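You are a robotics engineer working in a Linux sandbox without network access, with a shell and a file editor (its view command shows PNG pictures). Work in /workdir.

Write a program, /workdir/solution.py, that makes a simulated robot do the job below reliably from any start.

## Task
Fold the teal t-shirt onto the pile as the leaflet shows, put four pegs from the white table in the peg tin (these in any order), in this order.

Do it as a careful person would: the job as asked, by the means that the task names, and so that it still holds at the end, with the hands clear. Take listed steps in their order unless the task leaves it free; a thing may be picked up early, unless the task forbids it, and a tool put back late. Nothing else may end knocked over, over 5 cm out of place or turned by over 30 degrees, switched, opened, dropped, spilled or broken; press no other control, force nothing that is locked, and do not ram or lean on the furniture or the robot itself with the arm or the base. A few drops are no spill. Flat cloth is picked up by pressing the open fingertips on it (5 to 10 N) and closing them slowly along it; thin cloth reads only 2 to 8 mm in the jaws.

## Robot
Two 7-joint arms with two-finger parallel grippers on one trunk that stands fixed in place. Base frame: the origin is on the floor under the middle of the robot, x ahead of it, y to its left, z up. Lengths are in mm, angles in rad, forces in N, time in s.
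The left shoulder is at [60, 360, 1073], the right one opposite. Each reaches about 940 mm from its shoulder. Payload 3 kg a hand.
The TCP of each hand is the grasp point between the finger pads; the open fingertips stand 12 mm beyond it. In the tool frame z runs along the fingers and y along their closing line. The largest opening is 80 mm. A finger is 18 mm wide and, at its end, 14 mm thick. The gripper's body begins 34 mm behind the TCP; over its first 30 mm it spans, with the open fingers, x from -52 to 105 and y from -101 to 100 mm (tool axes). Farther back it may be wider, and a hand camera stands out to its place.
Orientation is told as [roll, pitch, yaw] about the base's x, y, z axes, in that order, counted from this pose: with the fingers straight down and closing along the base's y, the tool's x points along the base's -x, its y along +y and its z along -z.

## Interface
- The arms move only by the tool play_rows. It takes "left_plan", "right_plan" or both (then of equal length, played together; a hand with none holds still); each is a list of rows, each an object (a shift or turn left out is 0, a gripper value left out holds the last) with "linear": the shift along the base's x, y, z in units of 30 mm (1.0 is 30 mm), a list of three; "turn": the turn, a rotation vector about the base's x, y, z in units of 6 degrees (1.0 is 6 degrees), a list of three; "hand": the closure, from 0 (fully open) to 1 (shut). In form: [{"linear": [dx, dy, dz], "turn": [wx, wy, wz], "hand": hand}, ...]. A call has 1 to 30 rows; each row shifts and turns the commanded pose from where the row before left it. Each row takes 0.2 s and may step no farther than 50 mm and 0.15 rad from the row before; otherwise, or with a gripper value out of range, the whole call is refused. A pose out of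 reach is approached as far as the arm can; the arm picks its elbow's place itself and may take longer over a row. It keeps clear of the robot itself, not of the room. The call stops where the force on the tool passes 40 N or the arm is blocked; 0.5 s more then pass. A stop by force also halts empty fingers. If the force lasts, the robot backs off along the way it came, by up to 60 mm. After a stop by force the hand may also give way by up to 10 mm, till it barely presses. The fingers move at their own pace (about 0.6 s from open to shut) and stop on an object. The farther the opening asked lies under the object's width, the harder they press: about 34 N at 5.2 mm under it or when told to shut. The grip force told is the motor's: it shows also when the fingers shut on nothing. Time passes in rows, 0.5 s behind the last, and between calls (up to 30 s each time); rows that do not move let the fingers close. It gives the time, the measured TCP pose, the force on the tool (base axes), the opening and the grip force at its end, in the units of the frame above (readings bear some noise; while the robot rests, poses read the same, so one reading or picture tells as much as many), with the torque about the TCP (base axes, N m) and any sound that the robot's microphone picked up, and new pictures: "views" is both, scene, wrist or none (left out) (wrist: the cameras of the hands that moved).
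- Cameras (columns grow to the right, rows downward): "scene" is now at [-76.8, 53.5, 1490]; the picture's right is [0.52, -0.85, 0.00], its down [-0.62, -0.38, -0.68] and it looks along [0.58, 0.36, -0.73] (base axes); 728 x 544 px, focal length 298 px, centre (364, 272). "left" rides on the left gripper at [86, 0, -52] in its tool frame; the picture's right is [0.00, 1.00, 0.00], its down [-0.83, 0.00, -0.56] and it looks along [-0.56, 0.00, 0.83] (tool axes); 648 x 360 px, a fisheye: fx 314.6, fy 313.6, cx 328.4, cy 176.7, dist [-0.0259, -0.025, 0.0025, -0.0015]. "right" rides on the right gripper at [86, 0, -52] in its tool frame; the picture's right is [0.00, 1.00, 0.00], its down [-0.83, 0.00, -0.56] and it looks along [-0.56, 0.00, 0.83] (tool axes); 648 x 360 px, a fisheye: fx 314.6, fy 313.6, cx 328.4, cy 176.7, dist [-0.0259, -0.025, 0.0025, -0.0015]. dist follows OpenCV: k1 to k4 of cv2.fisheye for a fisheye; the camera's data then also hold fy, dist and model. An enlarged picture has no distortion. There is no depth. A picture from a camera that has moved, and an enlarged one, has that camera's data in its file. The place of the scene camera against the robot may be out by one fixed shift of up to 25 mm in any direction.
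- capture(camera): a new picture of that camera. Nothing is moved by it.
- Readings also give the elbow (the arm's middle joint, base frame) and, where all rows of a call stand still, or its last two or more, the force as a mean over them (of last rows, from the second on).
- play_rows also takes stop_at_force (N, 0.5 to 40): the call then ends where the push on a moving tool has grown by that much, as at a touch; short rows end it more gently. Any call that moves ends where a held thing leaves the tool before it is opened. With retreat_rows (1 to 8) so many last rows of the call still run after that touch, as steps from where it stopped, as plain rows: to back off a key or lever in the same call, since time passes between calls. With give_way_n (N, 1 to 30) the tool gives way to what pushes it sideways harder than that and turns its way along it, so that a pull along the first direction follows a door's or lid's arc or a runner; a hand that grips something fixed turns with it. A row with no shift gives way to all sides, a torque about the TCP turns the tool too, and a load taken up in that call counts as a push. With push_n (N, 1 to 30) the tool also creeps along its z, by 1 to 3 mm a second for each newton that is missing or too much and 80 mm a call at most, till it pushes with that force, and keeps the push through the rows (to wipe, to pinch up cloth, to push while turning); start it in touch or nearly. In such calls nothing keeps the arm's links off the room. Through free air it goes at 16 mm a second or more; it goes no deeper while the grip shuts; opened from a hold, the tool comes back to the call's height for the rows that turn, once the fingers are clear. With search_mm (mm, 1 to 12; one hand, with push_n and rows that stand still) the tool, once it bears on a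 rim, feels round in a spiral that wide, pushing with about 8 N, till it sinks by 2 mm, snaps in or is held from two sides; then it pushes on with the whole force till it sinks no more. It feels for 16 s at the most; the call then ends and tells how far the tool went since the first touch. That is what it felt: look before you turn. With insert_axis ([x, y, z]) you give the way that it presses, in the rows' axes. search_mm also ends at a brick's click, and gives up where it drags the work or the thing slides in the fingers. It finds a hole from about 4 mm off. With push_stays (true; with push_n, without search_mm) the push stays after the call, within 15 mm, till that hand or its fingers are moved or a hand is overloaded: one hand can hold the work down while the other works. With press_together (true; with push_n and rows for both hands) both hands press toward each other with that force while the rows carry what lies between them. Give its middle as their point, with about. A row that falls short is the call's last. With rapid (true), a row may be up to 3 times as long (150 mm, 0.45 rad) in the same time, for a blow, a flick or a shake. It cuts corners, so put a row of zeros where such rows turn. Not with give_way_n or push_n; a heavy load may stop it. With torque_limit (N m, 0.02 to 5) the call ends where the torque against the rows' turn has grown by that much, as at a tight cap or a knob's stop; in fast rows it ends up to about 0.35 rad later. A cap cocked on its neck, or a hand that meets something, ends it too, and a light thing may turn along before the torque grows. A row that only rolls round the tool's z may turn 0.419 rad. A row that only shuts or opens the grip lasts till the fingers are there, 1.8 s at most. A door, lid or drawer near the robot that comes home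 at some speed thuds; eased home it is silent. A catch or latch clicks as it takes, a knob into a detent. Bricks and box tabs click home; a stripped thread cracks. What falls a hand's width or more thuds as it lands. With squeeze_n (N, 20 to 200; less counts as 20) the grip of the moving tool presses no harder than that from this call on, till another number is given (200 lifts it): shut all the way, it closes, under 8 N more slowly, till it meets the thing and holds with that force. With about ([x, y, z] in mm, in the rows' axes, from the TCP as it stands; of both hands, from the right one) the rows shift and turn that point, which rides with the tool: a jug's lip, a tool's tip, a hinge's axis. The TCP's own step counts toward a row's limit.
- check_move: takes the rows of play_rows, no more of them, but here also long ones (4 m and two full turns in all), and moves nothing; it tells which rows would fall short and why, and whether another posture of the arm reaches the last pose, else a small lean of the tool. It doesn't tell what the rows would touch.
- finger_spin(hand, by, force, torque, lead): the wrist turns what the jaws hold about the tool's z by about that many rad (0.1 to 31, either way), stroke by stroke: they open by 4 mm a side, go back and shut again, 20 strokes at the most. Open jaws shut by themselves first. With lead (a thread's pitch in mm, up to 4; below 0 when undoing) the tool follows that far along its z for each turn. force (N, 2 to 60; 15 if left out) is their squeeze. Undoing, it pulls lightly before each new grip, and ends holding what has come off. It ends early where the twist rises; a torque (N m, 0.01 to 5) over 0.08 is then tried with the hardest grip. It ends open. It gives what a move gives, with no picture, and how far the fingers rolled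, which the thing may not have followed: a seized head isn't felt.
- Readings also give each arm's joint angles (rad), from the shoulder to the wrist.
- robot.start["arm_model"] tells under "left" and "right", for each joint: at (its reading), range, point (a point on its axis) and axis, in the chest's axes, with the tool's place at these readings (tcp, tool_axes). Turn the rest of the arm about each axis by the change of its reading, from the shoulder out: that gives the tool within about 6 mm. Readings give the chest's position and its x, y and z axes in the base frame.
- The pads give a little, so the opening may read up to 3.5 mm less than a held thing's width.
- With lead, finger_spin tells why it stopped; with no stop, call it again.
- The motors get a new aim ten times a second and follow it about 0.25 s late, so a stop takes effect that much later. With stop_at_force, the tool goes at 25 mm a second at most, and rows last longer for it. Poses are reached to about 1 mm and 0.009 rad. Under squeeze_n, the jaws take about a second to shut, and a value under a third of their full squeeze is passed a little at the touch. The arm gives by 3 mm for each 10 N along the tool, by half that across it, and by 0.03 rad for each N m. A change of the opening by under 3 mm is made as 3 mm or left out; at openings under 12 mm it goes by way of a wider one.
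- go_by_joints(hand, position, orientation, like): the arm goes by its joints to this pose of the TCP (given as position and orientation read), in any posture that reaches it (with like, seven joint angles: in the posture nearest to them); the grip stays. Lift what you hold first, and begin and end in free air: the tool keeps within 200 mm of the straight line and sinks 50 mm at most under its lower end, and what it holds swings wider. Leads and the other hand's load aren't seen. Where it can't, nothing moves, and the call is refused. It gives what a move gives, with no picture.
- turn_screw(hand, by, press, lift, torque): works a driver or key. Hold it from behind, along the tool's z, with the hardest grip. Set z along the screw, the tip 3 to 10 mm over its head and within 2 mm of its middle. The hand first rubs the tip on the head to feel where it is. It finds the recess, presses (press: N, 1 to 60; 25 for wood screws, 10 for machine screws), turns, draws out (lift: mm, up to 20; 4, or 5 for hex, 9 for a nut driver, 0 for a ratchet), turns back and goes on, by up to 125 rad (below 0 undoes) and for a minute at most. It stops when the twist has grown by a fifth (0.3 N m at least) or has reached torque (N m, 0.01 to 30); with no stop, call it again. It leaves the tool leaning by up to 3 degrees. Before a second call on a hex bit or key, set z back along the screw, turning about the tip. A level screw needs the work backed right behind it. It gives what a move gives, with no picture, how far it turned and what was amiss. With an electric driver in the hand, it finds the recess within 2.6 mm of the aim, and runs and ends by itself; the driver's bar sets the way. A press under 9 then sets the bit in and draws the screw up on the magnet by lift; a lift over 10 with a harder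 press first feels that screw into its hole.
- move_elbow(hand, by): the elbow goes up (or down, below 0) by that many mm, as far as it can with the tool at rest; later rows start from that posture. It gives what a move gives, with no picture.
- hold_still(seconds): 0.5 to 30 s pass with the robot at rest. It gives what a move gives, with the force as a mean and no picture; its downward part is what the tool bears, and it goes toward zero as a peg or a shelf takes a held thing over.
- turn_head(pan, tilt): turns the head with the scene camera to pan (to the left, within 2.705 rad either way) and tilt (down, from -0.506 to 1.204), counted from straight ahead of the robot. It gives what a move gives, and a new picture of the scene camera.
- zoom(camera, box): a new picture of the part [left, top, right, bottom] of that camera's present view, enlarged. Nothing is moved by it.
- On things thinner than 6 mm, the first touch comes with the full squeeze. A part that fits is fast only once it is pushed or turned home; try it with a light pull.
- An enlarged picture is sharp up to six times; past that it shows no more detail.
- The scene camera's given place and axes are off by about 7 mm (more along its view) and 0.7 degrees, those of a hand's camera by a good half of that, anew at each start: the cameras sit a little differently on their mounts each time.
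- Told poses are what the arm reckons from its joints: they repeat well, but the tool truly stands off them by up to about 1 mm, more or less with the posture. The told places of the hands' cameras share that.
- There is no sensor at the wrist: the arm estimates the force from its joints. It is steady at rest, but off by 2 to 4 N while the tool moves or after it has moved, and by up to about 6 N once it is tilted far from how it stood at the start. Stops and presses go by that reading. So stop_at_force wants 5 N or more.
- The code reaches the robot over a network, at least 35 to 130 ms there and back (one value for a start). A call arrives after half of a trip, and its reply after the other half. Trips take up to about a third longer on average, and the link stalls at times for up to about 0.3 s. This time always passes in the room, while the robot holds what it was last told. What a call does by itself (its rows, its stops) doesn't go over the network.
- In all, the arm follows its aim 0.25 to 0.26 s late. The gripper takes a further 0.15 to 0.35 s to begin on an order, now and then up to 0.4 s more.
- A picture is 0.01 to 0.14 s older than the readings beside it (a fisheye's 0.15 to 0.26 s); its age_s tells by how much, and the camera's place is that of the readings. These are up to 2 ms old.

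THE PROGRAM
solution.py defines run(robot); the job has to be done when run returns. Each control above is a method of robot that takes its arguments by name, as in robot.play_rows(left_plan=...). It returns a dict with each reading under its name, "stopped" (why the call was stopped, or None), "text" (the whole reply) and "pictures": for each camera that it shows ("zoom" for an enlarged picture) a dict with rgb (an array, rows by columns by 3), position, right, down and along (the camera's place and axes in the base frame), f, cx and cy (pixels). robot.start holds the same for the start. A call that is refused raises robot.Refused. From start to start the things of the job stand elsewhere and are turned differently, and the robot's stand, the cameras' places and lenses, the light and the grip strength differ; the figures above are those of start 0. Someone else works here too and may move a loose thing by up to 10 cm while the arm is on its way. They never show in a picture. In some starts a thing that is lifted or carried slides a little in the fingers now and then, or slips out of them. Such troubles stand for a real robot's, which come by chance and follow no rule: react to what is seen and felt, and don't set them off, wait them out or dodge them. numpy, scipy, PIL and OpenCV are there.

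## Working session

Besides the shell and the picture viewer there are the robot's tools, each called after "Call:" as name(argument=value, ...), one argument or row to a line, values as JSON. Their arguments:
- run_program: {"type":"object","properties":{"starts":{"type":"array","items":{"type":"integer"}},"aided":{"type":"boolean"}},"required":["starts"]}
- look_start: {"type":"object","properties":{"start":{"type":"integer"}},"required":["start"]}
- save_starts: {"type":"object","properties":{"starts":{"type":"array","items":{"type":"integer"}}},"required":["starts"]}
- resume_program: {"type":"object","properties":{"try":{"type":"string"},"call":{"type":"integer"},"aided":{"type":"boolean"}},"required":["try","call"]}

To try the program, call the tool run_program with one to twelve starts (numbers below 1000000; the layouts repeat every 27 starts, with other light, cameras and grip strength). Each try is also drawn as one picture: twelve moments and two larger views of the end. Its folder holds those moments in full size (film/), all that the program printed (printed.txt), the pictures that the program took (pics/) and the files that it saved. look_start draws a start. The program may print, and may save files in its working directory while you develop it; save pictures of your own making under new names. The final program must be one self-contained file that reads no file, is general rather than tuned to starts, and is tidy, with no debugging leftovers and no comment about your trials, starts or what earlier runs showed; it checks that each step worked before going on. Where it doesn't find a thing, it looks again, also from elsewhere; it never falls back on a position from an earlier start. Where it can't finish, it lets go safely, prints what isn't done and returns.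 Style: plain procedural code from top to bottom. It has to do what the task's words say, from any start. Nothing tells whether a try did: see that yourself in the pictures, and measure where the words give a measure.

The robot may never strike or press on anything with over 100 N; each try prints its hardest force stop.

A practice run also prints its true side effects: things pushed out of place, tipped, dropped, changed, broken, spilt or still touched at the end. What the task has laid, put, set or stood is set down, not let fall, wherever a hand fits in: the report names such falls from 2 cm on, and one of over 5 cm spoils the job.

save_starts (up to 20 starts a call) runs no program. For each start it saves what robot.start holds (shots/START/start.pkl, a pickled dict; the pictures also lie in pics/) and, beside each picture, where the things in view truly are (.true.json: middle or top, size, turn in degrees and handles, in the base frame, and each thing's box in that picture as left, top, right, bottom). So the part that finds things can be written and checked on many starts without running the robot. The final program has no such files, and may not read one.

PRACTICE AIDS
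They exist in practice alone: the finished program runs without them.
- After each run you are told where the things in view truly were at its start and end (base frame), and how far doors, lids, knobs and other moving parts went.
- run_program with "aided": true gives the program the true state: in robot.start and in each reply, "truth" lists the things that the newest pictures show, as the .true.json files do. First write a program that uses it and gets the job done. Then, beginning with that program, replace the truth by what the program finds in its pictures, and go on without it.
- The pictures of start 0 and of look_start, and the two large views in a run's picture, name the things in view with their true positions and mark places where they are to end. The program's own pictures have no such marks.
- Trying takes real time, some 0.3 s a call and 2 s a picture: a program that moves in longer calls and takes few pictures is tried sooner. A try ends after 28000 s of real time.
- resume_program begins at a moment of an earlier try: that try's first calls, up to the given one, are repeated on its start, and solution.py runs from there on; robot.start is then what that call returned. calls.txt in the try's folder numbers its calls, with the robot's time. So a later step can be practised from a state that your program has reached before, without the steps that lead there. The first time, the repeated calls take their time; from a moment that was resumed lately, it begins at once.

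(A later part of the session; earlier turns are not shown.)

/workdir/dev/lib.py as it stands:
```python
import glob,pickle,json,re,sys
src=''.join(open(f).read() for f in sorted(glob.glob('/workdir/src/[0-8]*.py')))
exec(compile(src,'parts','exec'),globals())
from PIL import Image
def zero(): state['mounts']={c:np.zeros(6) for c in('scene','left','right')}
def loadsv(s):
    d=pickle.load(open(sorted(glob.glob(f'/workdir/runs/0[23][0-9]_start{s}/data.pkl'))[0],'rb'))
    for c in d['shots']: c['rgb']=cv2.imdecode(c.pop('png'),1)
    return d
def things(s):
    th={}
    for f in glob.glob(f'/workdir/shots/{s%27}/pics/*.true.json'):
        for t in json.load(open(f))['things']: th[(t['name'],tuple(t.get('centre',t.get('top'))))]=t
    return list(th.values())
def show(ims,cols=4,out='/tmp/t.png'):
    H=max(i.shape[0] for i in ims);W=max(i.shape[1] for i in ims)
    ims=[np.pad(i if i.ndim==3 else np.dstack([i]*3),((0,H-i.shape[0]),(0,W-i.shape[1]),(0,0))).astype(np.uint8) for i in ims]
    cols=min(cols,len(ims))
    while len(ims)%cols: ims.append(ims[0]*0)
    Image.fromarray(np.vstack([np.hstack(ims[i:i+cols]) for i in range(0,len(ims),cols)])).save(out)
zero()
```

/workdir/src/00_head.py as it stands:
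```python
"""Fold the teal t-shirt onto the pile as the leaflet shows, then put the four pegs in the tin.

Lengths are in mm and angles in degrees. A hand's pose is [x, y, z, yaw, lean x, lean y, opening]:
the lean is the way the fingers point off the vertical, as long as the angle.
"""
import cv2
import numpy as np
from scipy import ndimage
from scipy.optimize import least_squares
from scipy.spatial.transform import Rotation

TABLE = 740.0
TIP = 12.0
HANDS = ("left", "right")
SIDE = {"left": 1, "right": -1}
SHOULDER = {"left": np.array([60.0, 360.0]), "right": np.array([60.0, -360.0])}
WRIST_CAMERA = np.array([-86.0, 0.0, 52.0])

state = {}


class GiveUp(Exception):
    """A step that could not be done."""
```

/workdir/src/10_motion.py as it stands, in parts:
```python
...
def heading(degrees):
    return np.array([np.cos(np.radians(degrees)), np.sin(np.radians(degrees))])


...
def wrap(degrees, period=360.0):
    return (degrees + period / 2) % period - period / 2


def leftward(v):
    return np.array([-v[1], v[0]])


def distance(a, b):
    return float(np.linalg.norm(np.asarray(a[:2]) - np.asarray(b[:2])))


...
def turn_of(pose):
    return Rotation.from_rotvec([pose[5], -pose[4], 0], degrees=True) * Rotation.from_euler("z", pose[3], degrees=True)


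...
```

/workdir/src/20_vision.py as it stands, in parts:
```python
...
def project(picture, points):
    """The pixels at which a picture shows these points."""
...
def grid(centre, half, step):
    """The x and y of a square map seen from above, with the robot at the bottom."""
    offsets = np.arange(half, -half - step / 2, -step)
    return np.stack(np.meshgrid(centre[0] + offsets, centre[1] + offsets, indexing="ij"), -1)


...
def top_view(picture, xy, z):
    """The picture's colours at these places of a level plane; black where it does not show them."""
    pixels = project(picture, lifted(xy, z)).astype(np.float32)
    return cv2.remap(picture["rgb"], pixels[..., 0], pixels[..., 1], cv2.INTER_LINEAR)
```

Call:
run_program(
  starts=[18,19,21,22,23,26],
  aided=true,
)

```text
start 18: the program ran to its end; ended at 16 s after 26 calls; force stops 0; side effects: none; picture: runs/030_start18/film.png
truly, at the start (base frame, mm): teal t-shirt middle [667.0, 35.0, 763.0], its own corners (two of the hem, then the upper outer ends) [[637.0, 37.0, 751.0], [624.0, 20.0, 741.0], [700.0, -26.0, 741.0], [590.0, 107.0, 741.0]], the middle of its top edge [723.0, 64.0, 742.0], 22% lying open; peg middle [610.0, 158.0, 748.0], turned 4.0 degrees; peg tin inside top [777.0, 492.0, 744.0], turned -145.0 degrees; peg middle [681.0, -166.0, 748.0], turned -13.0 degrees; peg middle [463.0, 531.0, 748.0], turned -79.0 degrees; peg middle [636.0, -517.0, 748.0], turned -142.0 degrees; folded yellow t-shirt middle [736.0, -319.0, 771.0], turned -95.0 degrees; folded red t-shirt middle [734.0, -332.0, 750.0], turned -98.0 degrees
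truly, at the end (base frame, mm): teal t-shirt middle [667.0, 35.0, 763.0], its own corners (two of the hem, then the upper outer ends) [[637.0, 37.0, 751.0], [624.0, 20.0, 741.0], [700.0, -26.0, 741.0], [590.0, 107.0, 741.0]], the middle of its top edge [723.0, 64.0, 742.0], 22% lying open; peg middle [610.0, 158.0, 748.0], turned 4.0 degrees; peg tin inside top [777.0, 492.0, 744.0], turned -145.0 degrees; peg middle [681.0, -166.0, 748.0], turned -13.0 degrees; peg middle [463.0, 531.0, 748.0], turned -79.0 degrees; peg middle [636.0, -517.0, 748.0], turned -142.0 degrees

start 19: the program ran to its end; ended at 20 s after 26 calls; force stops 0; side effects: none; picture: runs/030_start19/film.png
truly, at the start (base frame, mm): teal t-shirt middle [617.0, 45.0, 763.0], its own corners (two of the hem, then the upper outer ends) [[590.0, 32.0, 751.0], [588.0, 10.0, 741.0], [676.0, 9.0, 741.0], [515.0, 69.0, 741.0]], the middle of its top edge [652.0, 97.0, 742.0], 23% lying open; peg middle [507.0, -423.0, 748.0], turned -50.0 degrees; peg tin inside top [864.0, 603.0, 744.0], turned -126.0 degrees; peg middle [575.0, -510.0, 748.0], turned -128.0 degrees; peg middle [642.0, 319.0, 748.0], turned -103.0 degrees; peg middle [526.0, 577.0, 748.0], turned -66.0 degrees; folded yellow t-shirt middle [750.0, -284.0, 771.0], turned -120.0 degrees; folded red t-shirt middle [743.0, -286.0, 750.0], turned -123.0 degrees
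truly, at the end (base frame, mm): teal t-shirt middle [617.0, 45.0, 763.0], its own corners (two of the hem, then the upper outer ends) [[590.0, 32.0, 751.0], [588.0, 10.0, 741.0], [676.0, 9.0, 741.0], [515.0, 69.0, 741.0]], the middle of its top edge [652.0, 97.0, 742.0], 23% lying open; peg middle [507.0, -423.0, 748.0], turned -50.0 degrees; peg tin inside top [864.0, 603.0, 744.0], turned -126.0 degrees; peg middle [575.0, -510.0, 748.0], turned -128.0 degrees; peg middle [642.0, 319.0, 748.0], turned -103.0 degrees; peg middle [526.0, 577.0, 748.0], turned -66.0 degrees

start 21: the program ran to its end; ended at 18 s after 26 calls; force stops 0; side effects: none; picture: runs/030_start21/film.png
truly, at the start (base frame, mm): teal t-shirt middle [635.0, 18.0, 763.0], its own corners (two of the hem, then the upper outer ends) [[605.0, 17.0, 751.0], [594.0, -1.0, 741.0], [674.0, -39.0, 741.0], [552.0, 82.0, 741.0]], the middle of its top edge [688.0, 52.0, 742.0], 22% lying open; peg middle [453.0, -555.0, 748.0], turned 120.0 degrees; peg middle [680.0, -194.0, 748.0], turned 178.0 degrees; peg middle [558.0, 483.0, 748.0], turned 38.0 degrees; peg middle [680.0, 155.0, 748.0], turned 24.0 degrees; folded yellow t-shirt middle [597.0, -376.0, 771.0], turned -97.0 degrees; folded red t-shirt middle [595.0, -390.0, 750.0], turned -100.0 degrees
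truly, at the end (base frame, mm): teal t-shirt middle [635.0, 18.0, 763.0], its own corners (two of the hem, then the upper outer ends) [[605.0, 17.0, 751.0], [594.0, -1.0, 741.0], [674.0, -39.0, 741.0], [552.0, 82.0, 741.0]], the middle of its top edge [688.0, 52.0, 742.0], 22% lying open; peg middle [453.0, -555.0, 748.0], turned 120.0 degrees; peg tin inside top [912.0, 493.0, 744.0], turned -103.0 degrees; peg middle [680.0, -194.0, 748.0], turned 178.0 degrees; peg middle [558.0, 483.0, 748.0], turned 38.0 degrees; peg middle [680.0, 155.0, 748.0], turned 24.0 degrees; folded yellow t-shirt middle [597.0, -376.0, 771.0], turned -97.0 degrees

start 22: the program ran to its end; ended at 16 s after 26 calls; force stops 0; side effects: none; picture: runs/030_start22/film.png
truly, at the start (base frame, mm): teal t-shirt middle [649.0, 30.0, 763.0], its own corners (two of the hem, then the upper outer ends) [[620.0, 33.0, 751.0], [606.0, 16.0, 741.0], [681.0, -32.0, 741.0], [575.0, 103.0, 741.0]], the middle of its top edge [706.0, 57.0, 742.0], 22% lying open; peg middle [575.0, -222.0, 748.0], turned 38.0 degrees; peg tin inside top [837.0, 603.0, 744.0], turned 131.0 degrees; peg middle [781.0, 287.0, 748.0], turned -39.0 degrees; peg middle [626.0, 201.0, 748.0], turned -60.0 degrees; peg middle [628.0, -95.0, 748.0], turned 161.0 degrees; folded yellow t-shirt middle [673.0, -387.0, 771.0], turned -99.0 degrees; folded red t-shirt middle [670.0, -401.0, 750.0], turned -102.0 degrees
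truly, at the end (base frame, mm): teal t-shirt middle [649.0, 30.0, 763.0], its own corners (two of the hem, then the upper outer ends) [[620.0, 33.0, 751.0], [606.0, 16.0, 741.0], [681.0, -32.0, 741.0], [575.0, 103.0, 741.0]], the middle of its top edge [706.0, 57.0, 742.0], 22% lying open; peg middle [575.0, -222.0, 748.0], turned 38.0 degrees; peg tin inside top [837.0, 603.0, 744.0], turned 131.0 degrees; peg middle [781.0, 287.0, 748.0], turned -39.0 degrees; peg middle [626.0, 201.0, 748.0], turned -60.0 degrees; peg middle [628.0, -95.0, 748.0], turned 161.0 degrees

start 23: the program ran to its end; ended at 19 s after 26 calls; force stops 0; side effects: none; picture: runs/030_start23/film.png
truly, at the start (base frame, mm): teal t-shirt middle [710.0, -154.0, 763.0], its own corners (two of the hem, then the upper outer ends) [[681.0, -164.0, 751.0], [675.0, -183.0, 741.0], [762.0, -201.0, 741.0], [614.0, -114.0, 741.0]], the middle of its top edge [753.0, -109.0, 742.0], 22% lying open; peg middle [572.0, -588.0, 748.0], turned 47.0 degrees; peg tin inside top [893.0, 335.0, 744.0], turned -98.0 degrees; peg middle [713.0, -241.0, 748.0], turned -17.0 degrees; peg middle [679.0, 412.0, 748.0], turned 103.0 degrees; peg middle [650.0, 3.0, 748.0], turned -29.0 degrees; peg tin middle [893.0, 335.0, 762.0], turned -98.0 degrees; folded yellow t-shirt middle [753.0, -537.0, 771.0], turned -82.0 degrees; folded red t-shirt middle [755.0, -540.0, 750.0], turned -84.0 degrees
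truly, at the end (base frame, mm): teal t-shirt middle [710.0, -154.0, 763.0], its own corners (two of the hem, then the upper outer ends) [[681.0, -164.0, 751.0], [675.0, -183.0, 741.0], [762.0, -201.0, 741.0], [614.0, -114.0, 741.0]], the middle of its top edge [753.0, -109.0, 742.0], 22% lying open; peg middle [572.0, -588.0, 748.0], turned 47.0 degrees; peg tin inside top [893.0, 335.0, 744.0], turned -98.0 degrees; peg middle [713.0, -241.0, 748.0], turned -17.0 degrees; peg middle [679.0, 412.0, 748.0], turned 103.0 degrees; peg middle [650.0, 3.0, 748.0], turned -29.0 degrees

start 26: the program ran to its end; ended at 21 s after 26 calls; force stops 0; side effects: none; picture: runs/030_start26/film.png
truly, at the start (base frame, mm): teal t-shirt middle [701.0, 129.0, 763.0], its own corners (two of the hem, then the upper outer ends) [[671.0, 135.0, 751.0], [656.0, 120.0, 741.0], [725.0, 64.0, 741.0], [635.0, 210.0, 741.0]], the middle of its top edge [760.0, 150.0, 742.0], 22% lying open; peg middle [529.0, 56.0, 748.0], turned -118.0 degrees; peg tin inside top [717.0, 414.0, 744.0], turned 137.0 degrees; peg middle [687.0, -144.0, 748.0], turned 41.0 degrees; peg middle [530.0, 495.0, 748.0], turned -120.0 degrees; peg middle [494.0, 176.0, 748.0], turned -27.0 degrees; folded yellow t-shirt middle [631.0, -333.0, 771.0], turned -63.0 degrees; folded red t-shirt middle [633.0, -344.0, 750.0], turned -66.0 degrees; peg tin middle [717.0, 414.0, 762.0], turned 137.0 degrees
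truly, at the end (base frame, mm): teal t-shirt middle [701.0, 129.0, 763.0], its own corners (two of the hem, then the upper outer ends) [[671.0, 135.0, 751.0], [656.0, 120.0, 741.0], [725.0, 64.0, 741.0], [635.0, 210.0, 741.0]], the middle of its top edge [760.0, 150.0, 742.0], 22% lying open; peg middle [529.0, 56.0, 748.0], turned -118.0 degrees; peg tin inside top [717.0, 414.0, 744.0], turned 137.0 degrees; peg middle [687.0, -144.0, 748.0], turned 41.0 degrees; peg middle [530.0, 495.0, 748.0], turned -120.0 degrees; peg middle [494.0, 176.0, 748.0], turned -27.0 degrees
```

```bash
cd /workdir/dev; cat ../runs/030_start18/log.txt; python3 - <<'E'
from lib import *
show([cv2.resize(p['rgb'],None,fx=0.5,fy=0.5,interpolation=cv2.INTER_AREA) for s in(18,26) for p in loadsv(s)['shots'] if p['tag']=='scenepad'],4)
E
```

```text
[3s 2r] #1 l [390, 600, 1100, 0, 0, 0] F[2.5, -2.5, -0.4] o79.9 g0.1 r [390, -600, 1099, 0, 0, 0] F[0.4, 0.2, 0.7] o79.9 g0.1 
[7s 8r] #6 l [440, 130, 1020, 0, -25, 0] F[0.5, -1.0, -0.9] o79.9 g0.1 r [439, -130, 1020, 0, -25, 0] F[0.7, -1.2, -0.7] o79.9 g0.1 
[9s 15r] #11 l [450, 131, 871, 0, -25, 0] F[0.3, -1.2, 0.2] o79.9 g0.0 r [450, -130, 870, 0, -25, 0] F[0.5, -1.9, 1.3] o79.9 g0.1 
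[11s 20r] #16 l [641, 151, 869, 0, -15, 0] F[-0.2, -1.6, -1.1] o79.9 g0.0 r [640, -150, 869, 1, -15, 0] F[-0.1, -0.8, -1.3] o79.9 g0.1 
[13s 25r] #21 l [500, 340, 870, 0, -25, 0] F[0.8, -2.5, 0.2] o79.9 g0.1 r [499, -341, 870, 0, -25, 0] F[0.5, 0.6, 0.6] o79.9 g0.1 
[16s 30r] #26 l [390, 600, 1100, 0, 0, 0] F[2.3, -1.6, -1.5] o79.9 g0.1 r [390, -600, 1099, 0, 0, 0] F[-0.2, 0.2, 1.9] o79.9 g0.0 
```

View /tmp/t.png

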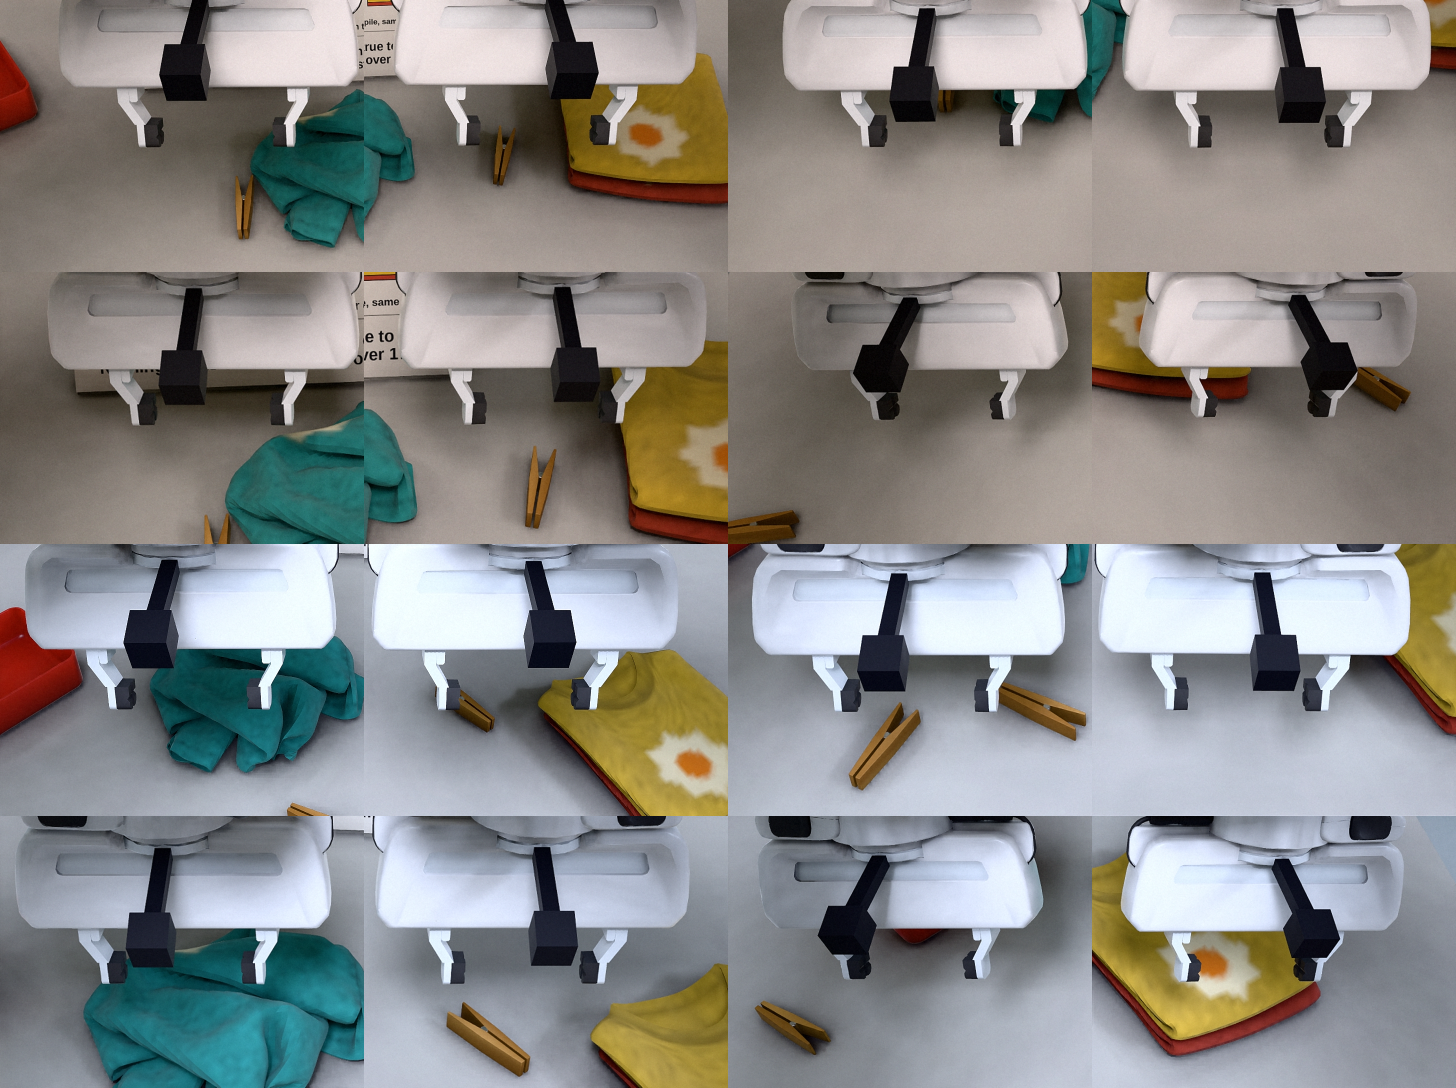

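```bash
cd /workdir/src; cat > 30_calibrate.py <<'E'

# ---------------------------------------------------------------- finding how the cameras sit

def disc(radius):
    return cv2.getStructuringElement(cv2.MORPH_ELLIPSE, (2 * int(radius) + 1,) * 2)


def opened(mask, radius):
    return cv2.morphologyEx(mask.astype(np.uint8), cv2.MORPH_OPEN, disc(radius)) > 0


def closed(mask, radius):
    return cv2.morphologyEx(mask.astype(np.uint8), cv2.MORPH_CLOSE, disc(radius)) > 0


def blobs(mask, least=1):
    """The connected parts of a mask, the largest first."""
    labels, count = ndimage.label(mask)
    sizes = np.bincount(labels.ravel(), minlength=count + 1)[1:]
    return [labels == i + 1 for i in np.argsort(-sizes) if sizes[i] >= least]


def black_part(picture, expected, across, half, thinnest, areas):
    """The pixel at the middle of a black part of the gripper, sought on a plane through where it should be."""
    points = expected + grid([0, 0], half, 0.4) @ across
    pixels = project(picture, points).astype(np.float32)
    view = cv2.remap(picture["rgb"], pixels[..., 0], pixels[..., 1], cv2.INTER_LINEAR, borderValue=(128, 128, 128))
    light = cv2.GaussianBlur(view.max(-1), (0, 0), 1)
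    black = opened(light < 0.77 * np.percentile(light, 3) + 0.23 * np.percentile(light, 65), thinnest / 0.8)
    middles = [points[part].mean(0) for part in blobs(black) if areas[0] < part.sum() * 0.16 < areas[1]]
    return project(picture, min(middles, key=lambda p: np.linalg.norm(p - expected))) if middles else None


def sightings(picture, pose):
    """Where a picture shows a hand's camera housing, or in its own camera the two finger pads."""
    turn = turn_of(pose)
    if picture["camera"] == "scene":
        points = [pose[:3] + turn.apply(CAMERA_HOUSING)]
        axes = np.linalg.svd([points[0] - picture["position"]])[2][1:]
        pixels = [black_part(picture, points[0], axes, 60, 17, (550, 1500))]
    else:
        points = [pose[:3] + turn.apply(PAD * [1, side, 1]) for side in (-1, 1)]
        pixels = [black_part(picture, point, turn.as_matrix().T[1:], 28, 8, (250, 460)) for point in points]
    return [(picture, point, pixel) for point, pixel in zip(points, pixels) if pixel is not None]


def fit_mount(camera, seen):
    """Fit a camera's mounting error to the sightings. Gives how many of them agree with it."""
    usual = np.array([15, 15, 15, 8, 8, 8] if camera == "scene" else [3, 3, 5, 4, 4, 4])

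    def misses(error):
        state["mounts"][camera] = error
        return np.array([(project(picture, point) - pixel) * np.linalg.norm(point - picture["position"]) / picture["f"]
                         for picture, point, pixel in seen]).reshape(-1, 2)

    error = np.zeros(6)
    for spread in (20, 5, 2, 1):
        weights = 2 / np.hypot(1, np.linalg.norm(misses(error), axis=1, keepdims=True) / spread) ** 2
        error = least_squares(lambda e: np.r_[(misses(e) * weights).ravel(), e / usual], error, diff_step=None).x
    return int(np.sum(np.linalg.norm(misses(error), axis=1) < 2))

E
sed -i 's/^WRIST_CAMERA = .*/&\nCAMERA_HOUSING = np.array([-93.0, 0.0, 62.0])\nPAD = np.array([0.0, 45.8, -4.3])/' 00_head.py
sed -i 's/, diff_step=None//' 30_calibrate.py
cd ../dev; cat > t_cal.py <<'E'
from lib import *
import time
np.set_printoptions(suppress=True,precision=1,linewidth=170)
def pegerr(d,th):
    out=[]
    for p in d['shots'][1:4]:
        for q in th:
            if q['name']!='peg': continue
            xy=grid(q['centre'],60,0.5); im=top_view(p,xy,748.)
            if (im.max(2)==0).any(): continue
            f=im.astype(float)+1; m=(f[...,0]>1.5*f[...,2])&(f[...,1]>1.2*f[...,2])
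            if 4000<m.sum()<12000 and not (m[0].any() or m[-1].any() or m[:,0].any() or m[:,-1].any()):
                P=xy[m]-q['centre'][:2]; a=heading(q['yaw']); A=np.array([a,leftward(a)]); L=P@A.T
                out.append((q['centre'][:2],((L.max(0)+L.min(0))/2@A).round(1).tolist()))
    return out
if __name__=='__main__':
  for s in map(int,sys.argv[1:]):
    d=loadsv(s); zero(); t=time.time(); th=things(s)
    seen={c:[] for c in state['mounts']}
    for p in d['shots']:
        if p['tag'] in('pad','scenepad'): seen[p['camera']]+=sightings(p,p['pose'])
    n={c:(len(v),fit_mount(c,v)) for c,v in seen.items()}
    print(s,n,'%.1fs'%(time.time()-t),*state['mounts'].values())
    print('   ',np.array([(project(p,P)-px)*np.linalg.norm(P-p['position'])/p['f'] for p,P,px in seen['scene']]).round(1).tolist())
    print('   ',pegerr(d,th))
E
python3 t_cal.py 18 19 21 22 23 26
```

```text
18 {'scene': (8, 6), 'left': (7, 7), 'right': (6, 6)} 0.3s [-8.   4.2 -6.1  1.4  1.6  3.1] [ 0.1 -4.7 -1.5  0.8 -1.6 -3.6] [-2.7 -1.4  3.9  0.3 -1.3 -1.6]
    [[2.3, 0.0], [-1.4, 0.2], [0.4, 0.2], [-0.6, -0.2], [1.1, -0.4], [-4.1, -3.7], [-1.5, -0.1], [1.7, 0.6]]
    [([463.0, 531.0], [-4.6, -4.1]), ([610.0, 158.0], [-5.4, -1.2]), ([681.0, -166.0], [-5.7, 0.5]), ([636.0, -517.0], [-5.0, 2.6])]
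19 {'scene': (8, 6), 'left': (6, 6), 'right': (7, 7)} 0.3s [  7.8 -11.8   9.    4.2  -0.8  -7.1] [ 3.9 -6.2  0.5  1.1 -0.3 -2.5] [ 0.2  1.4 -2.1 -0.3 -0.4 -1. ]
    [[2.4, 1.2], [-1.9, 0.8], [0.4, 0.1], [-0.4, -0.3], [0.5, -0.6], [-0.5, 0.3], [-0.7, 0.5], [0.7, -0.0]]
    [([642.0, 319.0], [-6.1, -1.4]), ([526.0, 577.0], [-5.0, -2.7]), ([642.0, 319.0], [-6.1, -1.4]), ([507.0, -423.0], [-5.7, 2.2])]
21 {'scene': (8, 6), 'left': (6, 6), 'right': (5, 5)} 0.3s [  5.5   4.6 -18.3   0.   -4.    6.7] [ 0.8  1.8  2.3 -0.2  0.1 -0.3] [ 0.1 -1.9  4.8  0.4 -0.2 -0.5]
    [[2.3, -0.5], [-1.3, -0.4], [0.5, -0.1], [-0.2, 0.3], [1.0, -0.7], [-1.3, -0.0], [-1.3, 0.2], [2.1, 0.0]]
    [([558.0, 483.0], [-3.7, -3.5]), ([680.0, -194.0], [-2.8, 0.2]), ([680.0, 155.0], [-4.5, -1.5]), ([453.0, -555.0], [-3.6, 2.8]), ([680.0, -194.0], [-2.9, 0.5])]
22 {'scene': (8, 7), 'left': (6, 6), 'right': (8, 8)} 0.3s [-15.5  11.5 -15.3  -5.5  -0.3   2.8] [ 1.1  0.9 -1.8 -0.2  0.  -0.7] [-0.8 -1.9  0.1  0.3  0.3  1.1]
    [[2.3, 0.5], [-1.7, 0.3], [0.2, 0.2], [-0.4, -0.5], [0.3, -0.1], [-0.1, 0.2], [-1.4, -0.1], [0.3, 0.1]]
    [([781.0, 287.0], [-7.6, -4.2]), ([626.0, 201.0], [-6.0, -3.3]), ([575.0, -222.0], [-6.5, 0.1]), ([781.0, 287.0], [-7.6, -4.0]), ([626.0, 201.0], [-6.1, -3.1]), ([628.0, -95.0], [-4.9, -0.7]), ([575.0, -222.0], [-6.6, 0.1])]
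23 {'scene': (7, 6), 'left': (5, 5), 'right': (6, 6)} 0.3s [ 4.8 -8.8  6.3 -2.8  4.3  2.8] [-0.3  3.1  1.2 -0.5  0.2  0.7] [-4.2 -0.   2.   0.  -0.4  1.4]
    [[1.9, -0.0], [-1.3, -0.0], [-0.0, -0.2], [-0.1, -0.0], [0.3, 0.3], [-3.3, 0.9], [0.1, 0.0]]
    [([679.0, 412.0], [-5.1, -5.4]), ([650.0, 3.0], [-6.7, -1.6]), ([572.0, -588.0], [-5.5, 0.5])]
26 {'scene': (7, 5), 'left': (6, 6), 'right': (7, 7)} 0.3s [  9.3 -12.3   6.3  -2.8  -0.4  -0.8] [ 0.3 -0.5 -3.4 -0.   0.5  1.1] [ 1.5 -3.4  7.   0.7  0.1 -0.6]
    [[2.6, -0.9], [-1.3, -0.5], [0.4, -0.1], [0.0, 0.1], [-1.2, 0.4], [-0.2, -0.0], [2.1, -0.0]]
    [([530.0, 495.0], [-3.5, -2.0]), ([494.0, 176.0], [-3.8, 0.0]), ([529.0, 56.0], [-3.0, 1.2]), ([687.0, -144.0], [-3.1, 2.0]), ([494.0, 176.0], [-3.8, -0.1])]
```

```bash
cd /workdir/dev; cat > t_cal2.py <<'E'
from t_cal import *
import lib
D={s:loadsv(s) for s in(18,19,21,22,23,26)}
for H in([-93,0,62],[-90,0,60],[-88,0,62],[-90,0,56],[-86,0,58],[-86,0,52],[-92,0,57]):
    lib.CAMERA_HOUSING[:]=H; R=[];E=[]
    for s,d in D.items():
        zero(); seen=[x for p in d['shots'] if p['tag']=='scenepad' for x in sightings(p,p['pose'])]
        fit_mount('scene',seen)
        R+=[np.linalg.norm(project(p,P)-px)*np.linalg.norm(P-p['position'])/p['f'] for p,P,px in seen]
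        E+=[[*e,c[1]] for c,e in pegerr(d,things(s))]
    E=np.array(E); print(H,np.percentile(R,[50,75]).round(2),E[:,:2].mean(0),E[:,:2].std(0),np.polyfit(E[:,2],E[:,1],1)[0]*500)
E
python3 t_cal2.py
```

```text
[-93, 0, 62] [1.2 1.8] [-5. -1.] [1.4 2.2] -2.710293858864275
[-90, 0, 60] [1.1 1.6] [-5.2 -1.4] [1.2 3.1] -4.498849211813222
[-88, 0, 62] [1.1 1.6] [-1.2 -1. ] [1.1 2.5] -3.4967269525073634
[-90, 0, 56] [1.2 1.9] [-9.6 -2.4] [1.4 4.5] -7.2310613238022174
[-86, 0, 58] [1. 2.] [-4.6 -1.2] [1.3 4.4] -6.524205295558194
[-86, 0, 52] [1.  2.2] [-11.5  -3. ] [1.5 6.4] -10.489564689428896
[-92, 0, 57] [1.1 1.9] [-10.  -2.] [1.4 3.8] -6.162120653750845
```

```bash
cd /workdir/dev; cat > t_cal3.py <<'E'
from t_cal import *
import lib
D={s:loadsv(s) for s in(18,19,21,22,23,26)}
obs={};ims=[]
for s,d in D.items():
    zero(); seen=[(*x,p['pose']) for p in d['shots'] if p['tag']=='scenepad' for x in sightings(p,p['pose'])]
    fit_mount('scene',[x[:3] for x in seen]); p0=d['shots'][0]
    pe=[(p0,np.array([*c,748.]),project(p0,[c[0]+e[0],c[1]+e[1],748.])) for c,e in pegerr(d,things(s))]
    obs[s]=(seen,pe)
    if s in(18,26):
        for p,P,px,pose in seen:
            im=p['rgb'].copy(); cv2.circle(im,tuple(np.round(px).astype(int).tolist()),2,(255,0,0),-1); u,v=np.round(px).astype(int); ims.append(np.pad(im,((100,100),(100,100),(0,0)))[v:v+200,u:u+200])
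def res(x,pr=False):
    out=[]
    for i,(s,(seen,pe)) in enumerate(obs.items()):
        state['mounts']['scene']=x[3+6*i:9+6*i]
        a=[(project(p,pose[:3]+turn_of(pose).apply(x[:3]))-px)*np.linalg.norm(P-p['position'])/p['f'] for p,P,px,pose in seen]
        b=[(project(p,P)-px)*np.linalg.norm(P-p['position'])/p['f'] for p,P,px in pe]
        if pr: print(s,np.round(a,1).tolist(),'\n    ',np.round(b,1).tolist())
        out+=a+b
    return np.ravel(out)
x=least_squares(res,np.r_[-90,0,60,np.zeros(36)],loss='soft_l1',f_scale=0.5).x; print(x[:3]); res(x,True); show(ims,8)
E
python3 t_cal3.py
```

```text
[-93.4  -0.2  66.9]
18 [[2.3, 0.2], [-1.6, 0.1], [0.6, 0.1], [-0.6, -0.4], [1.3, -0.1], [-3.8, -3.6], [-0.9, -0.0], [1.8, 0.3]] 
     [[-0.0, 0.1], [0.1, 0.0], [-0.2, -0.0], [0.1, 0.2]]
19 [[2.0, 0.4], [-1.7, 0.2], [0.1, -0.3], [-0.2, -0.5], [0.2, -0.5], [-0.1, 0.6], [-1.3, 0.0], [1.3, -0.1]] 
     [[0.2, -0.0], [-0.1, 0.1], [0.2, -0.0], [-0.1, 0.0]]
21 [[1.9, 0.2], [-1.8, 0.1], [0.4, -0.1], [-0.5, 0.3], [1.0, -0.9], [-1.1, -0.3], [-0.8, 0.2], [2.0, -0.2]] 
     [[0.1, 0.0], [-0.1, 0.6], [-0.2, -0.5], [0.1, -0.1], [0.2, 0.5]]
22 [[1.5, 0.4], [-2.6, -0.0], [-0.0, -0.0], [-0.7, -0.6], [0.8, 0.3], [0.6, 0.5], [-0.5, -0.2], [1.1, -0.0]] 
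     [[0.0, -0.0], [-0.6, 0.1], [-0.1, -0.4], [0.3, -0.1], [-0.3, 0.0], [0.1, 1.0], [-0.1, -0.5]]
23 [[1.3, -0.0], [-2.2, -0.0], [0.0, -0.5], [-0.4, -0.1], [1.1, 0.5], [-1.8, 0.4], [0.8, 0.1]] 
     [[-0.0, 0.1], [0.1, -1.0], [-0.1, 0.1]]
26 [[2.5, -0.0], [-1.6, 0.3], [0.2, -0.0], [-0.5, 0.1], [-1.8, 0.2], [-0.5, -0.0], [0.9, -0.2]] 
     [[-0.4, 0.1], [0.3, -0.4], [0.6, 0.3], [0.1, 0.2], [0.2, -0.4]]
```

View /tmp/t.png

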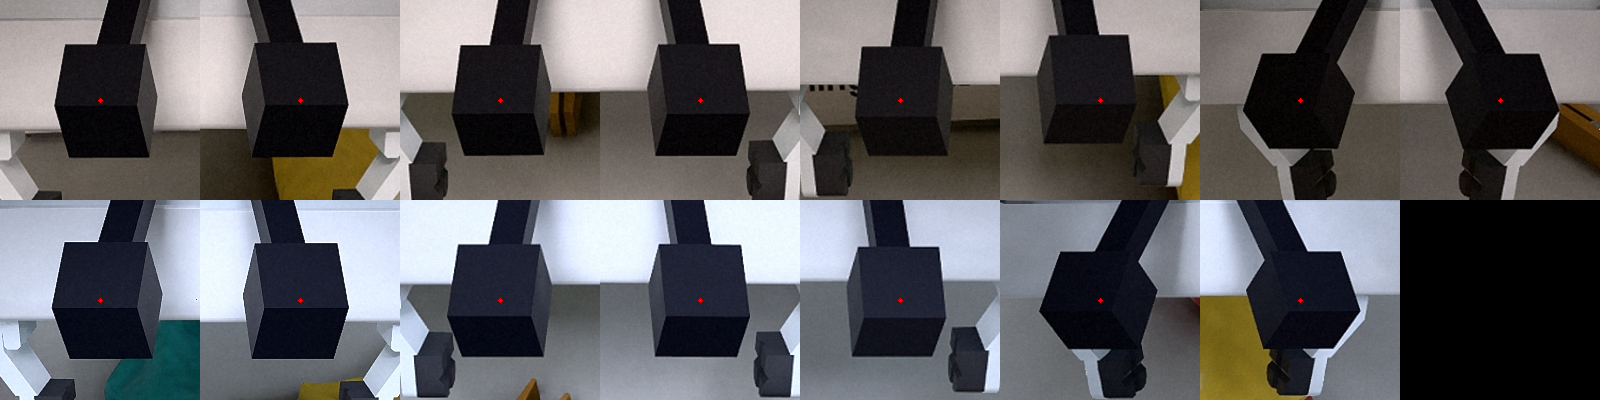

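```bash
cd /workdir/src; sed -i 's/^CAMERA_HOUSING = .*/CAMERA_HOUSING = np.array([-93.4, 0.0, 66.9])/' 00_head.py; cd ../dev; cat > t_col.py <<'E'
from lib import *
np.set_printoptions(suppress=True,precision=2,linewidth=170)
SS=[1,3,4,5,7,11,14,16,17,18,19,21,22,23,26]
ims=[];st={}
for s in SS:
    d=loadsv(s); zero()
    xy=grid([650,0],950,2.)[225:726]
    im=np.zeros(xy.shape[:2]+(3,),np.uint8)
    for p in [d['shots'][i] for i in(0,1,3,2)]:
        v=top_view(p,xy,745.); ok=ndimage.binary_erosion(v.any(-1),iterations=2); im[ok]=v[ok]
    f=im.astype(float)+2; c=f[150:330,200:750].reshape(-1,3); w=np.median(c,0); f/=w
    mx=f.max(2); sat=1-f.min(2)/mx; hue=cv2.cvtColor((f/mx[...,None]).astype(np.float32),cv2.COLOR_RGB2HSV)[...,0]
    for part in [b for b in(lambda m:[ndimage.label(m)[0]==i+1 for i in range(ndimage.label(m)[1])])(opened(sat>0.4,2)) if b.sum()>150]:
        cen=xy[part].mean(0)
        for t in things(s):
            if distance(cen,t.get('centre',t.get('top')))<45 and 'red' not in t['name'] and t['name']!='leaflet':
                st.setdefault(t['name'],[]).append(np.r_[np.percentile(wrap(hue[part]-90)+90,[5,25,50,75,95]),np.percentile(sat[part],[10,50]),np.percentile(mx[part],[10,50,90])])
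    if s in(4,14,18,23,26,5): ims.append(np.clip(f*150,0,255))
for k,v in st.items(): print(k,len(v),np.min(v,0),np.median(v,0),np.max(v,0),sep='\n  ')
show(ims,2)
E
python3 t_col.py
```

```text
peg tin inside
  11
  [0.13 2.9  3.88 4.55 5.38 0.78 0.9  0.68 0.86 0.98]
  [2.28 4.46 5.33 6.01 6.82 0.8  0.92 0.7  0.88 1.01]
  [4.18 6.64 7.49 8.11 8.88 0.84 0.94 0.74 0.91 1.05]
folded yellow t-shirt
  25
  [ 3.39 26.81 27.15 27.85 29.08  0.46  0.61  0.6   1.02  1.12]
  [ 8.55 44.69 45.3  45.77 46.45  0.55  0.69  0.84  1.11  1.21]
  [29.06 46.4  47.17 47.77 48.56  0.64  0.82  1.38  1.41  1.45]
teal t-shirt
  15
  [179.   180.6  181.52 182.21 182.95   0.57   0.7    0.49   0.7    0.79]
  [180.4  181.35 181.85 182.49 183.73   0.62   0.73   0.54   0.72   0.81]
  [182.49 183.39 184.04 184.8  186.4    0.66   0.75   0.57   0.75   0.87]
peg
  52
  [19.82 31.43 32.56 33.33 34.32  0.49  0.62  0.26  0.41  0.78]
  [30.67 33.64 34.82 35.66 36.72  0.55  0.72  0.45  0.64  0.97]
  [34.11 35.61 36.73 37.65 39.16  0.62  0.86  0.58  0.92  1.16]
peg tin
  5
  [0.82 3.71 4.6  5.19 5.93 0.78 0.9  0.69 0.87 0.98]
  [1.76 4.34 5.19 5.73 6.29 0.79 0.92 0.71 0.87 1.01]
  [3.95 5.55 6.07 6.52 7.23 0.84 0.94 0.73 0.91 1.03]
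```

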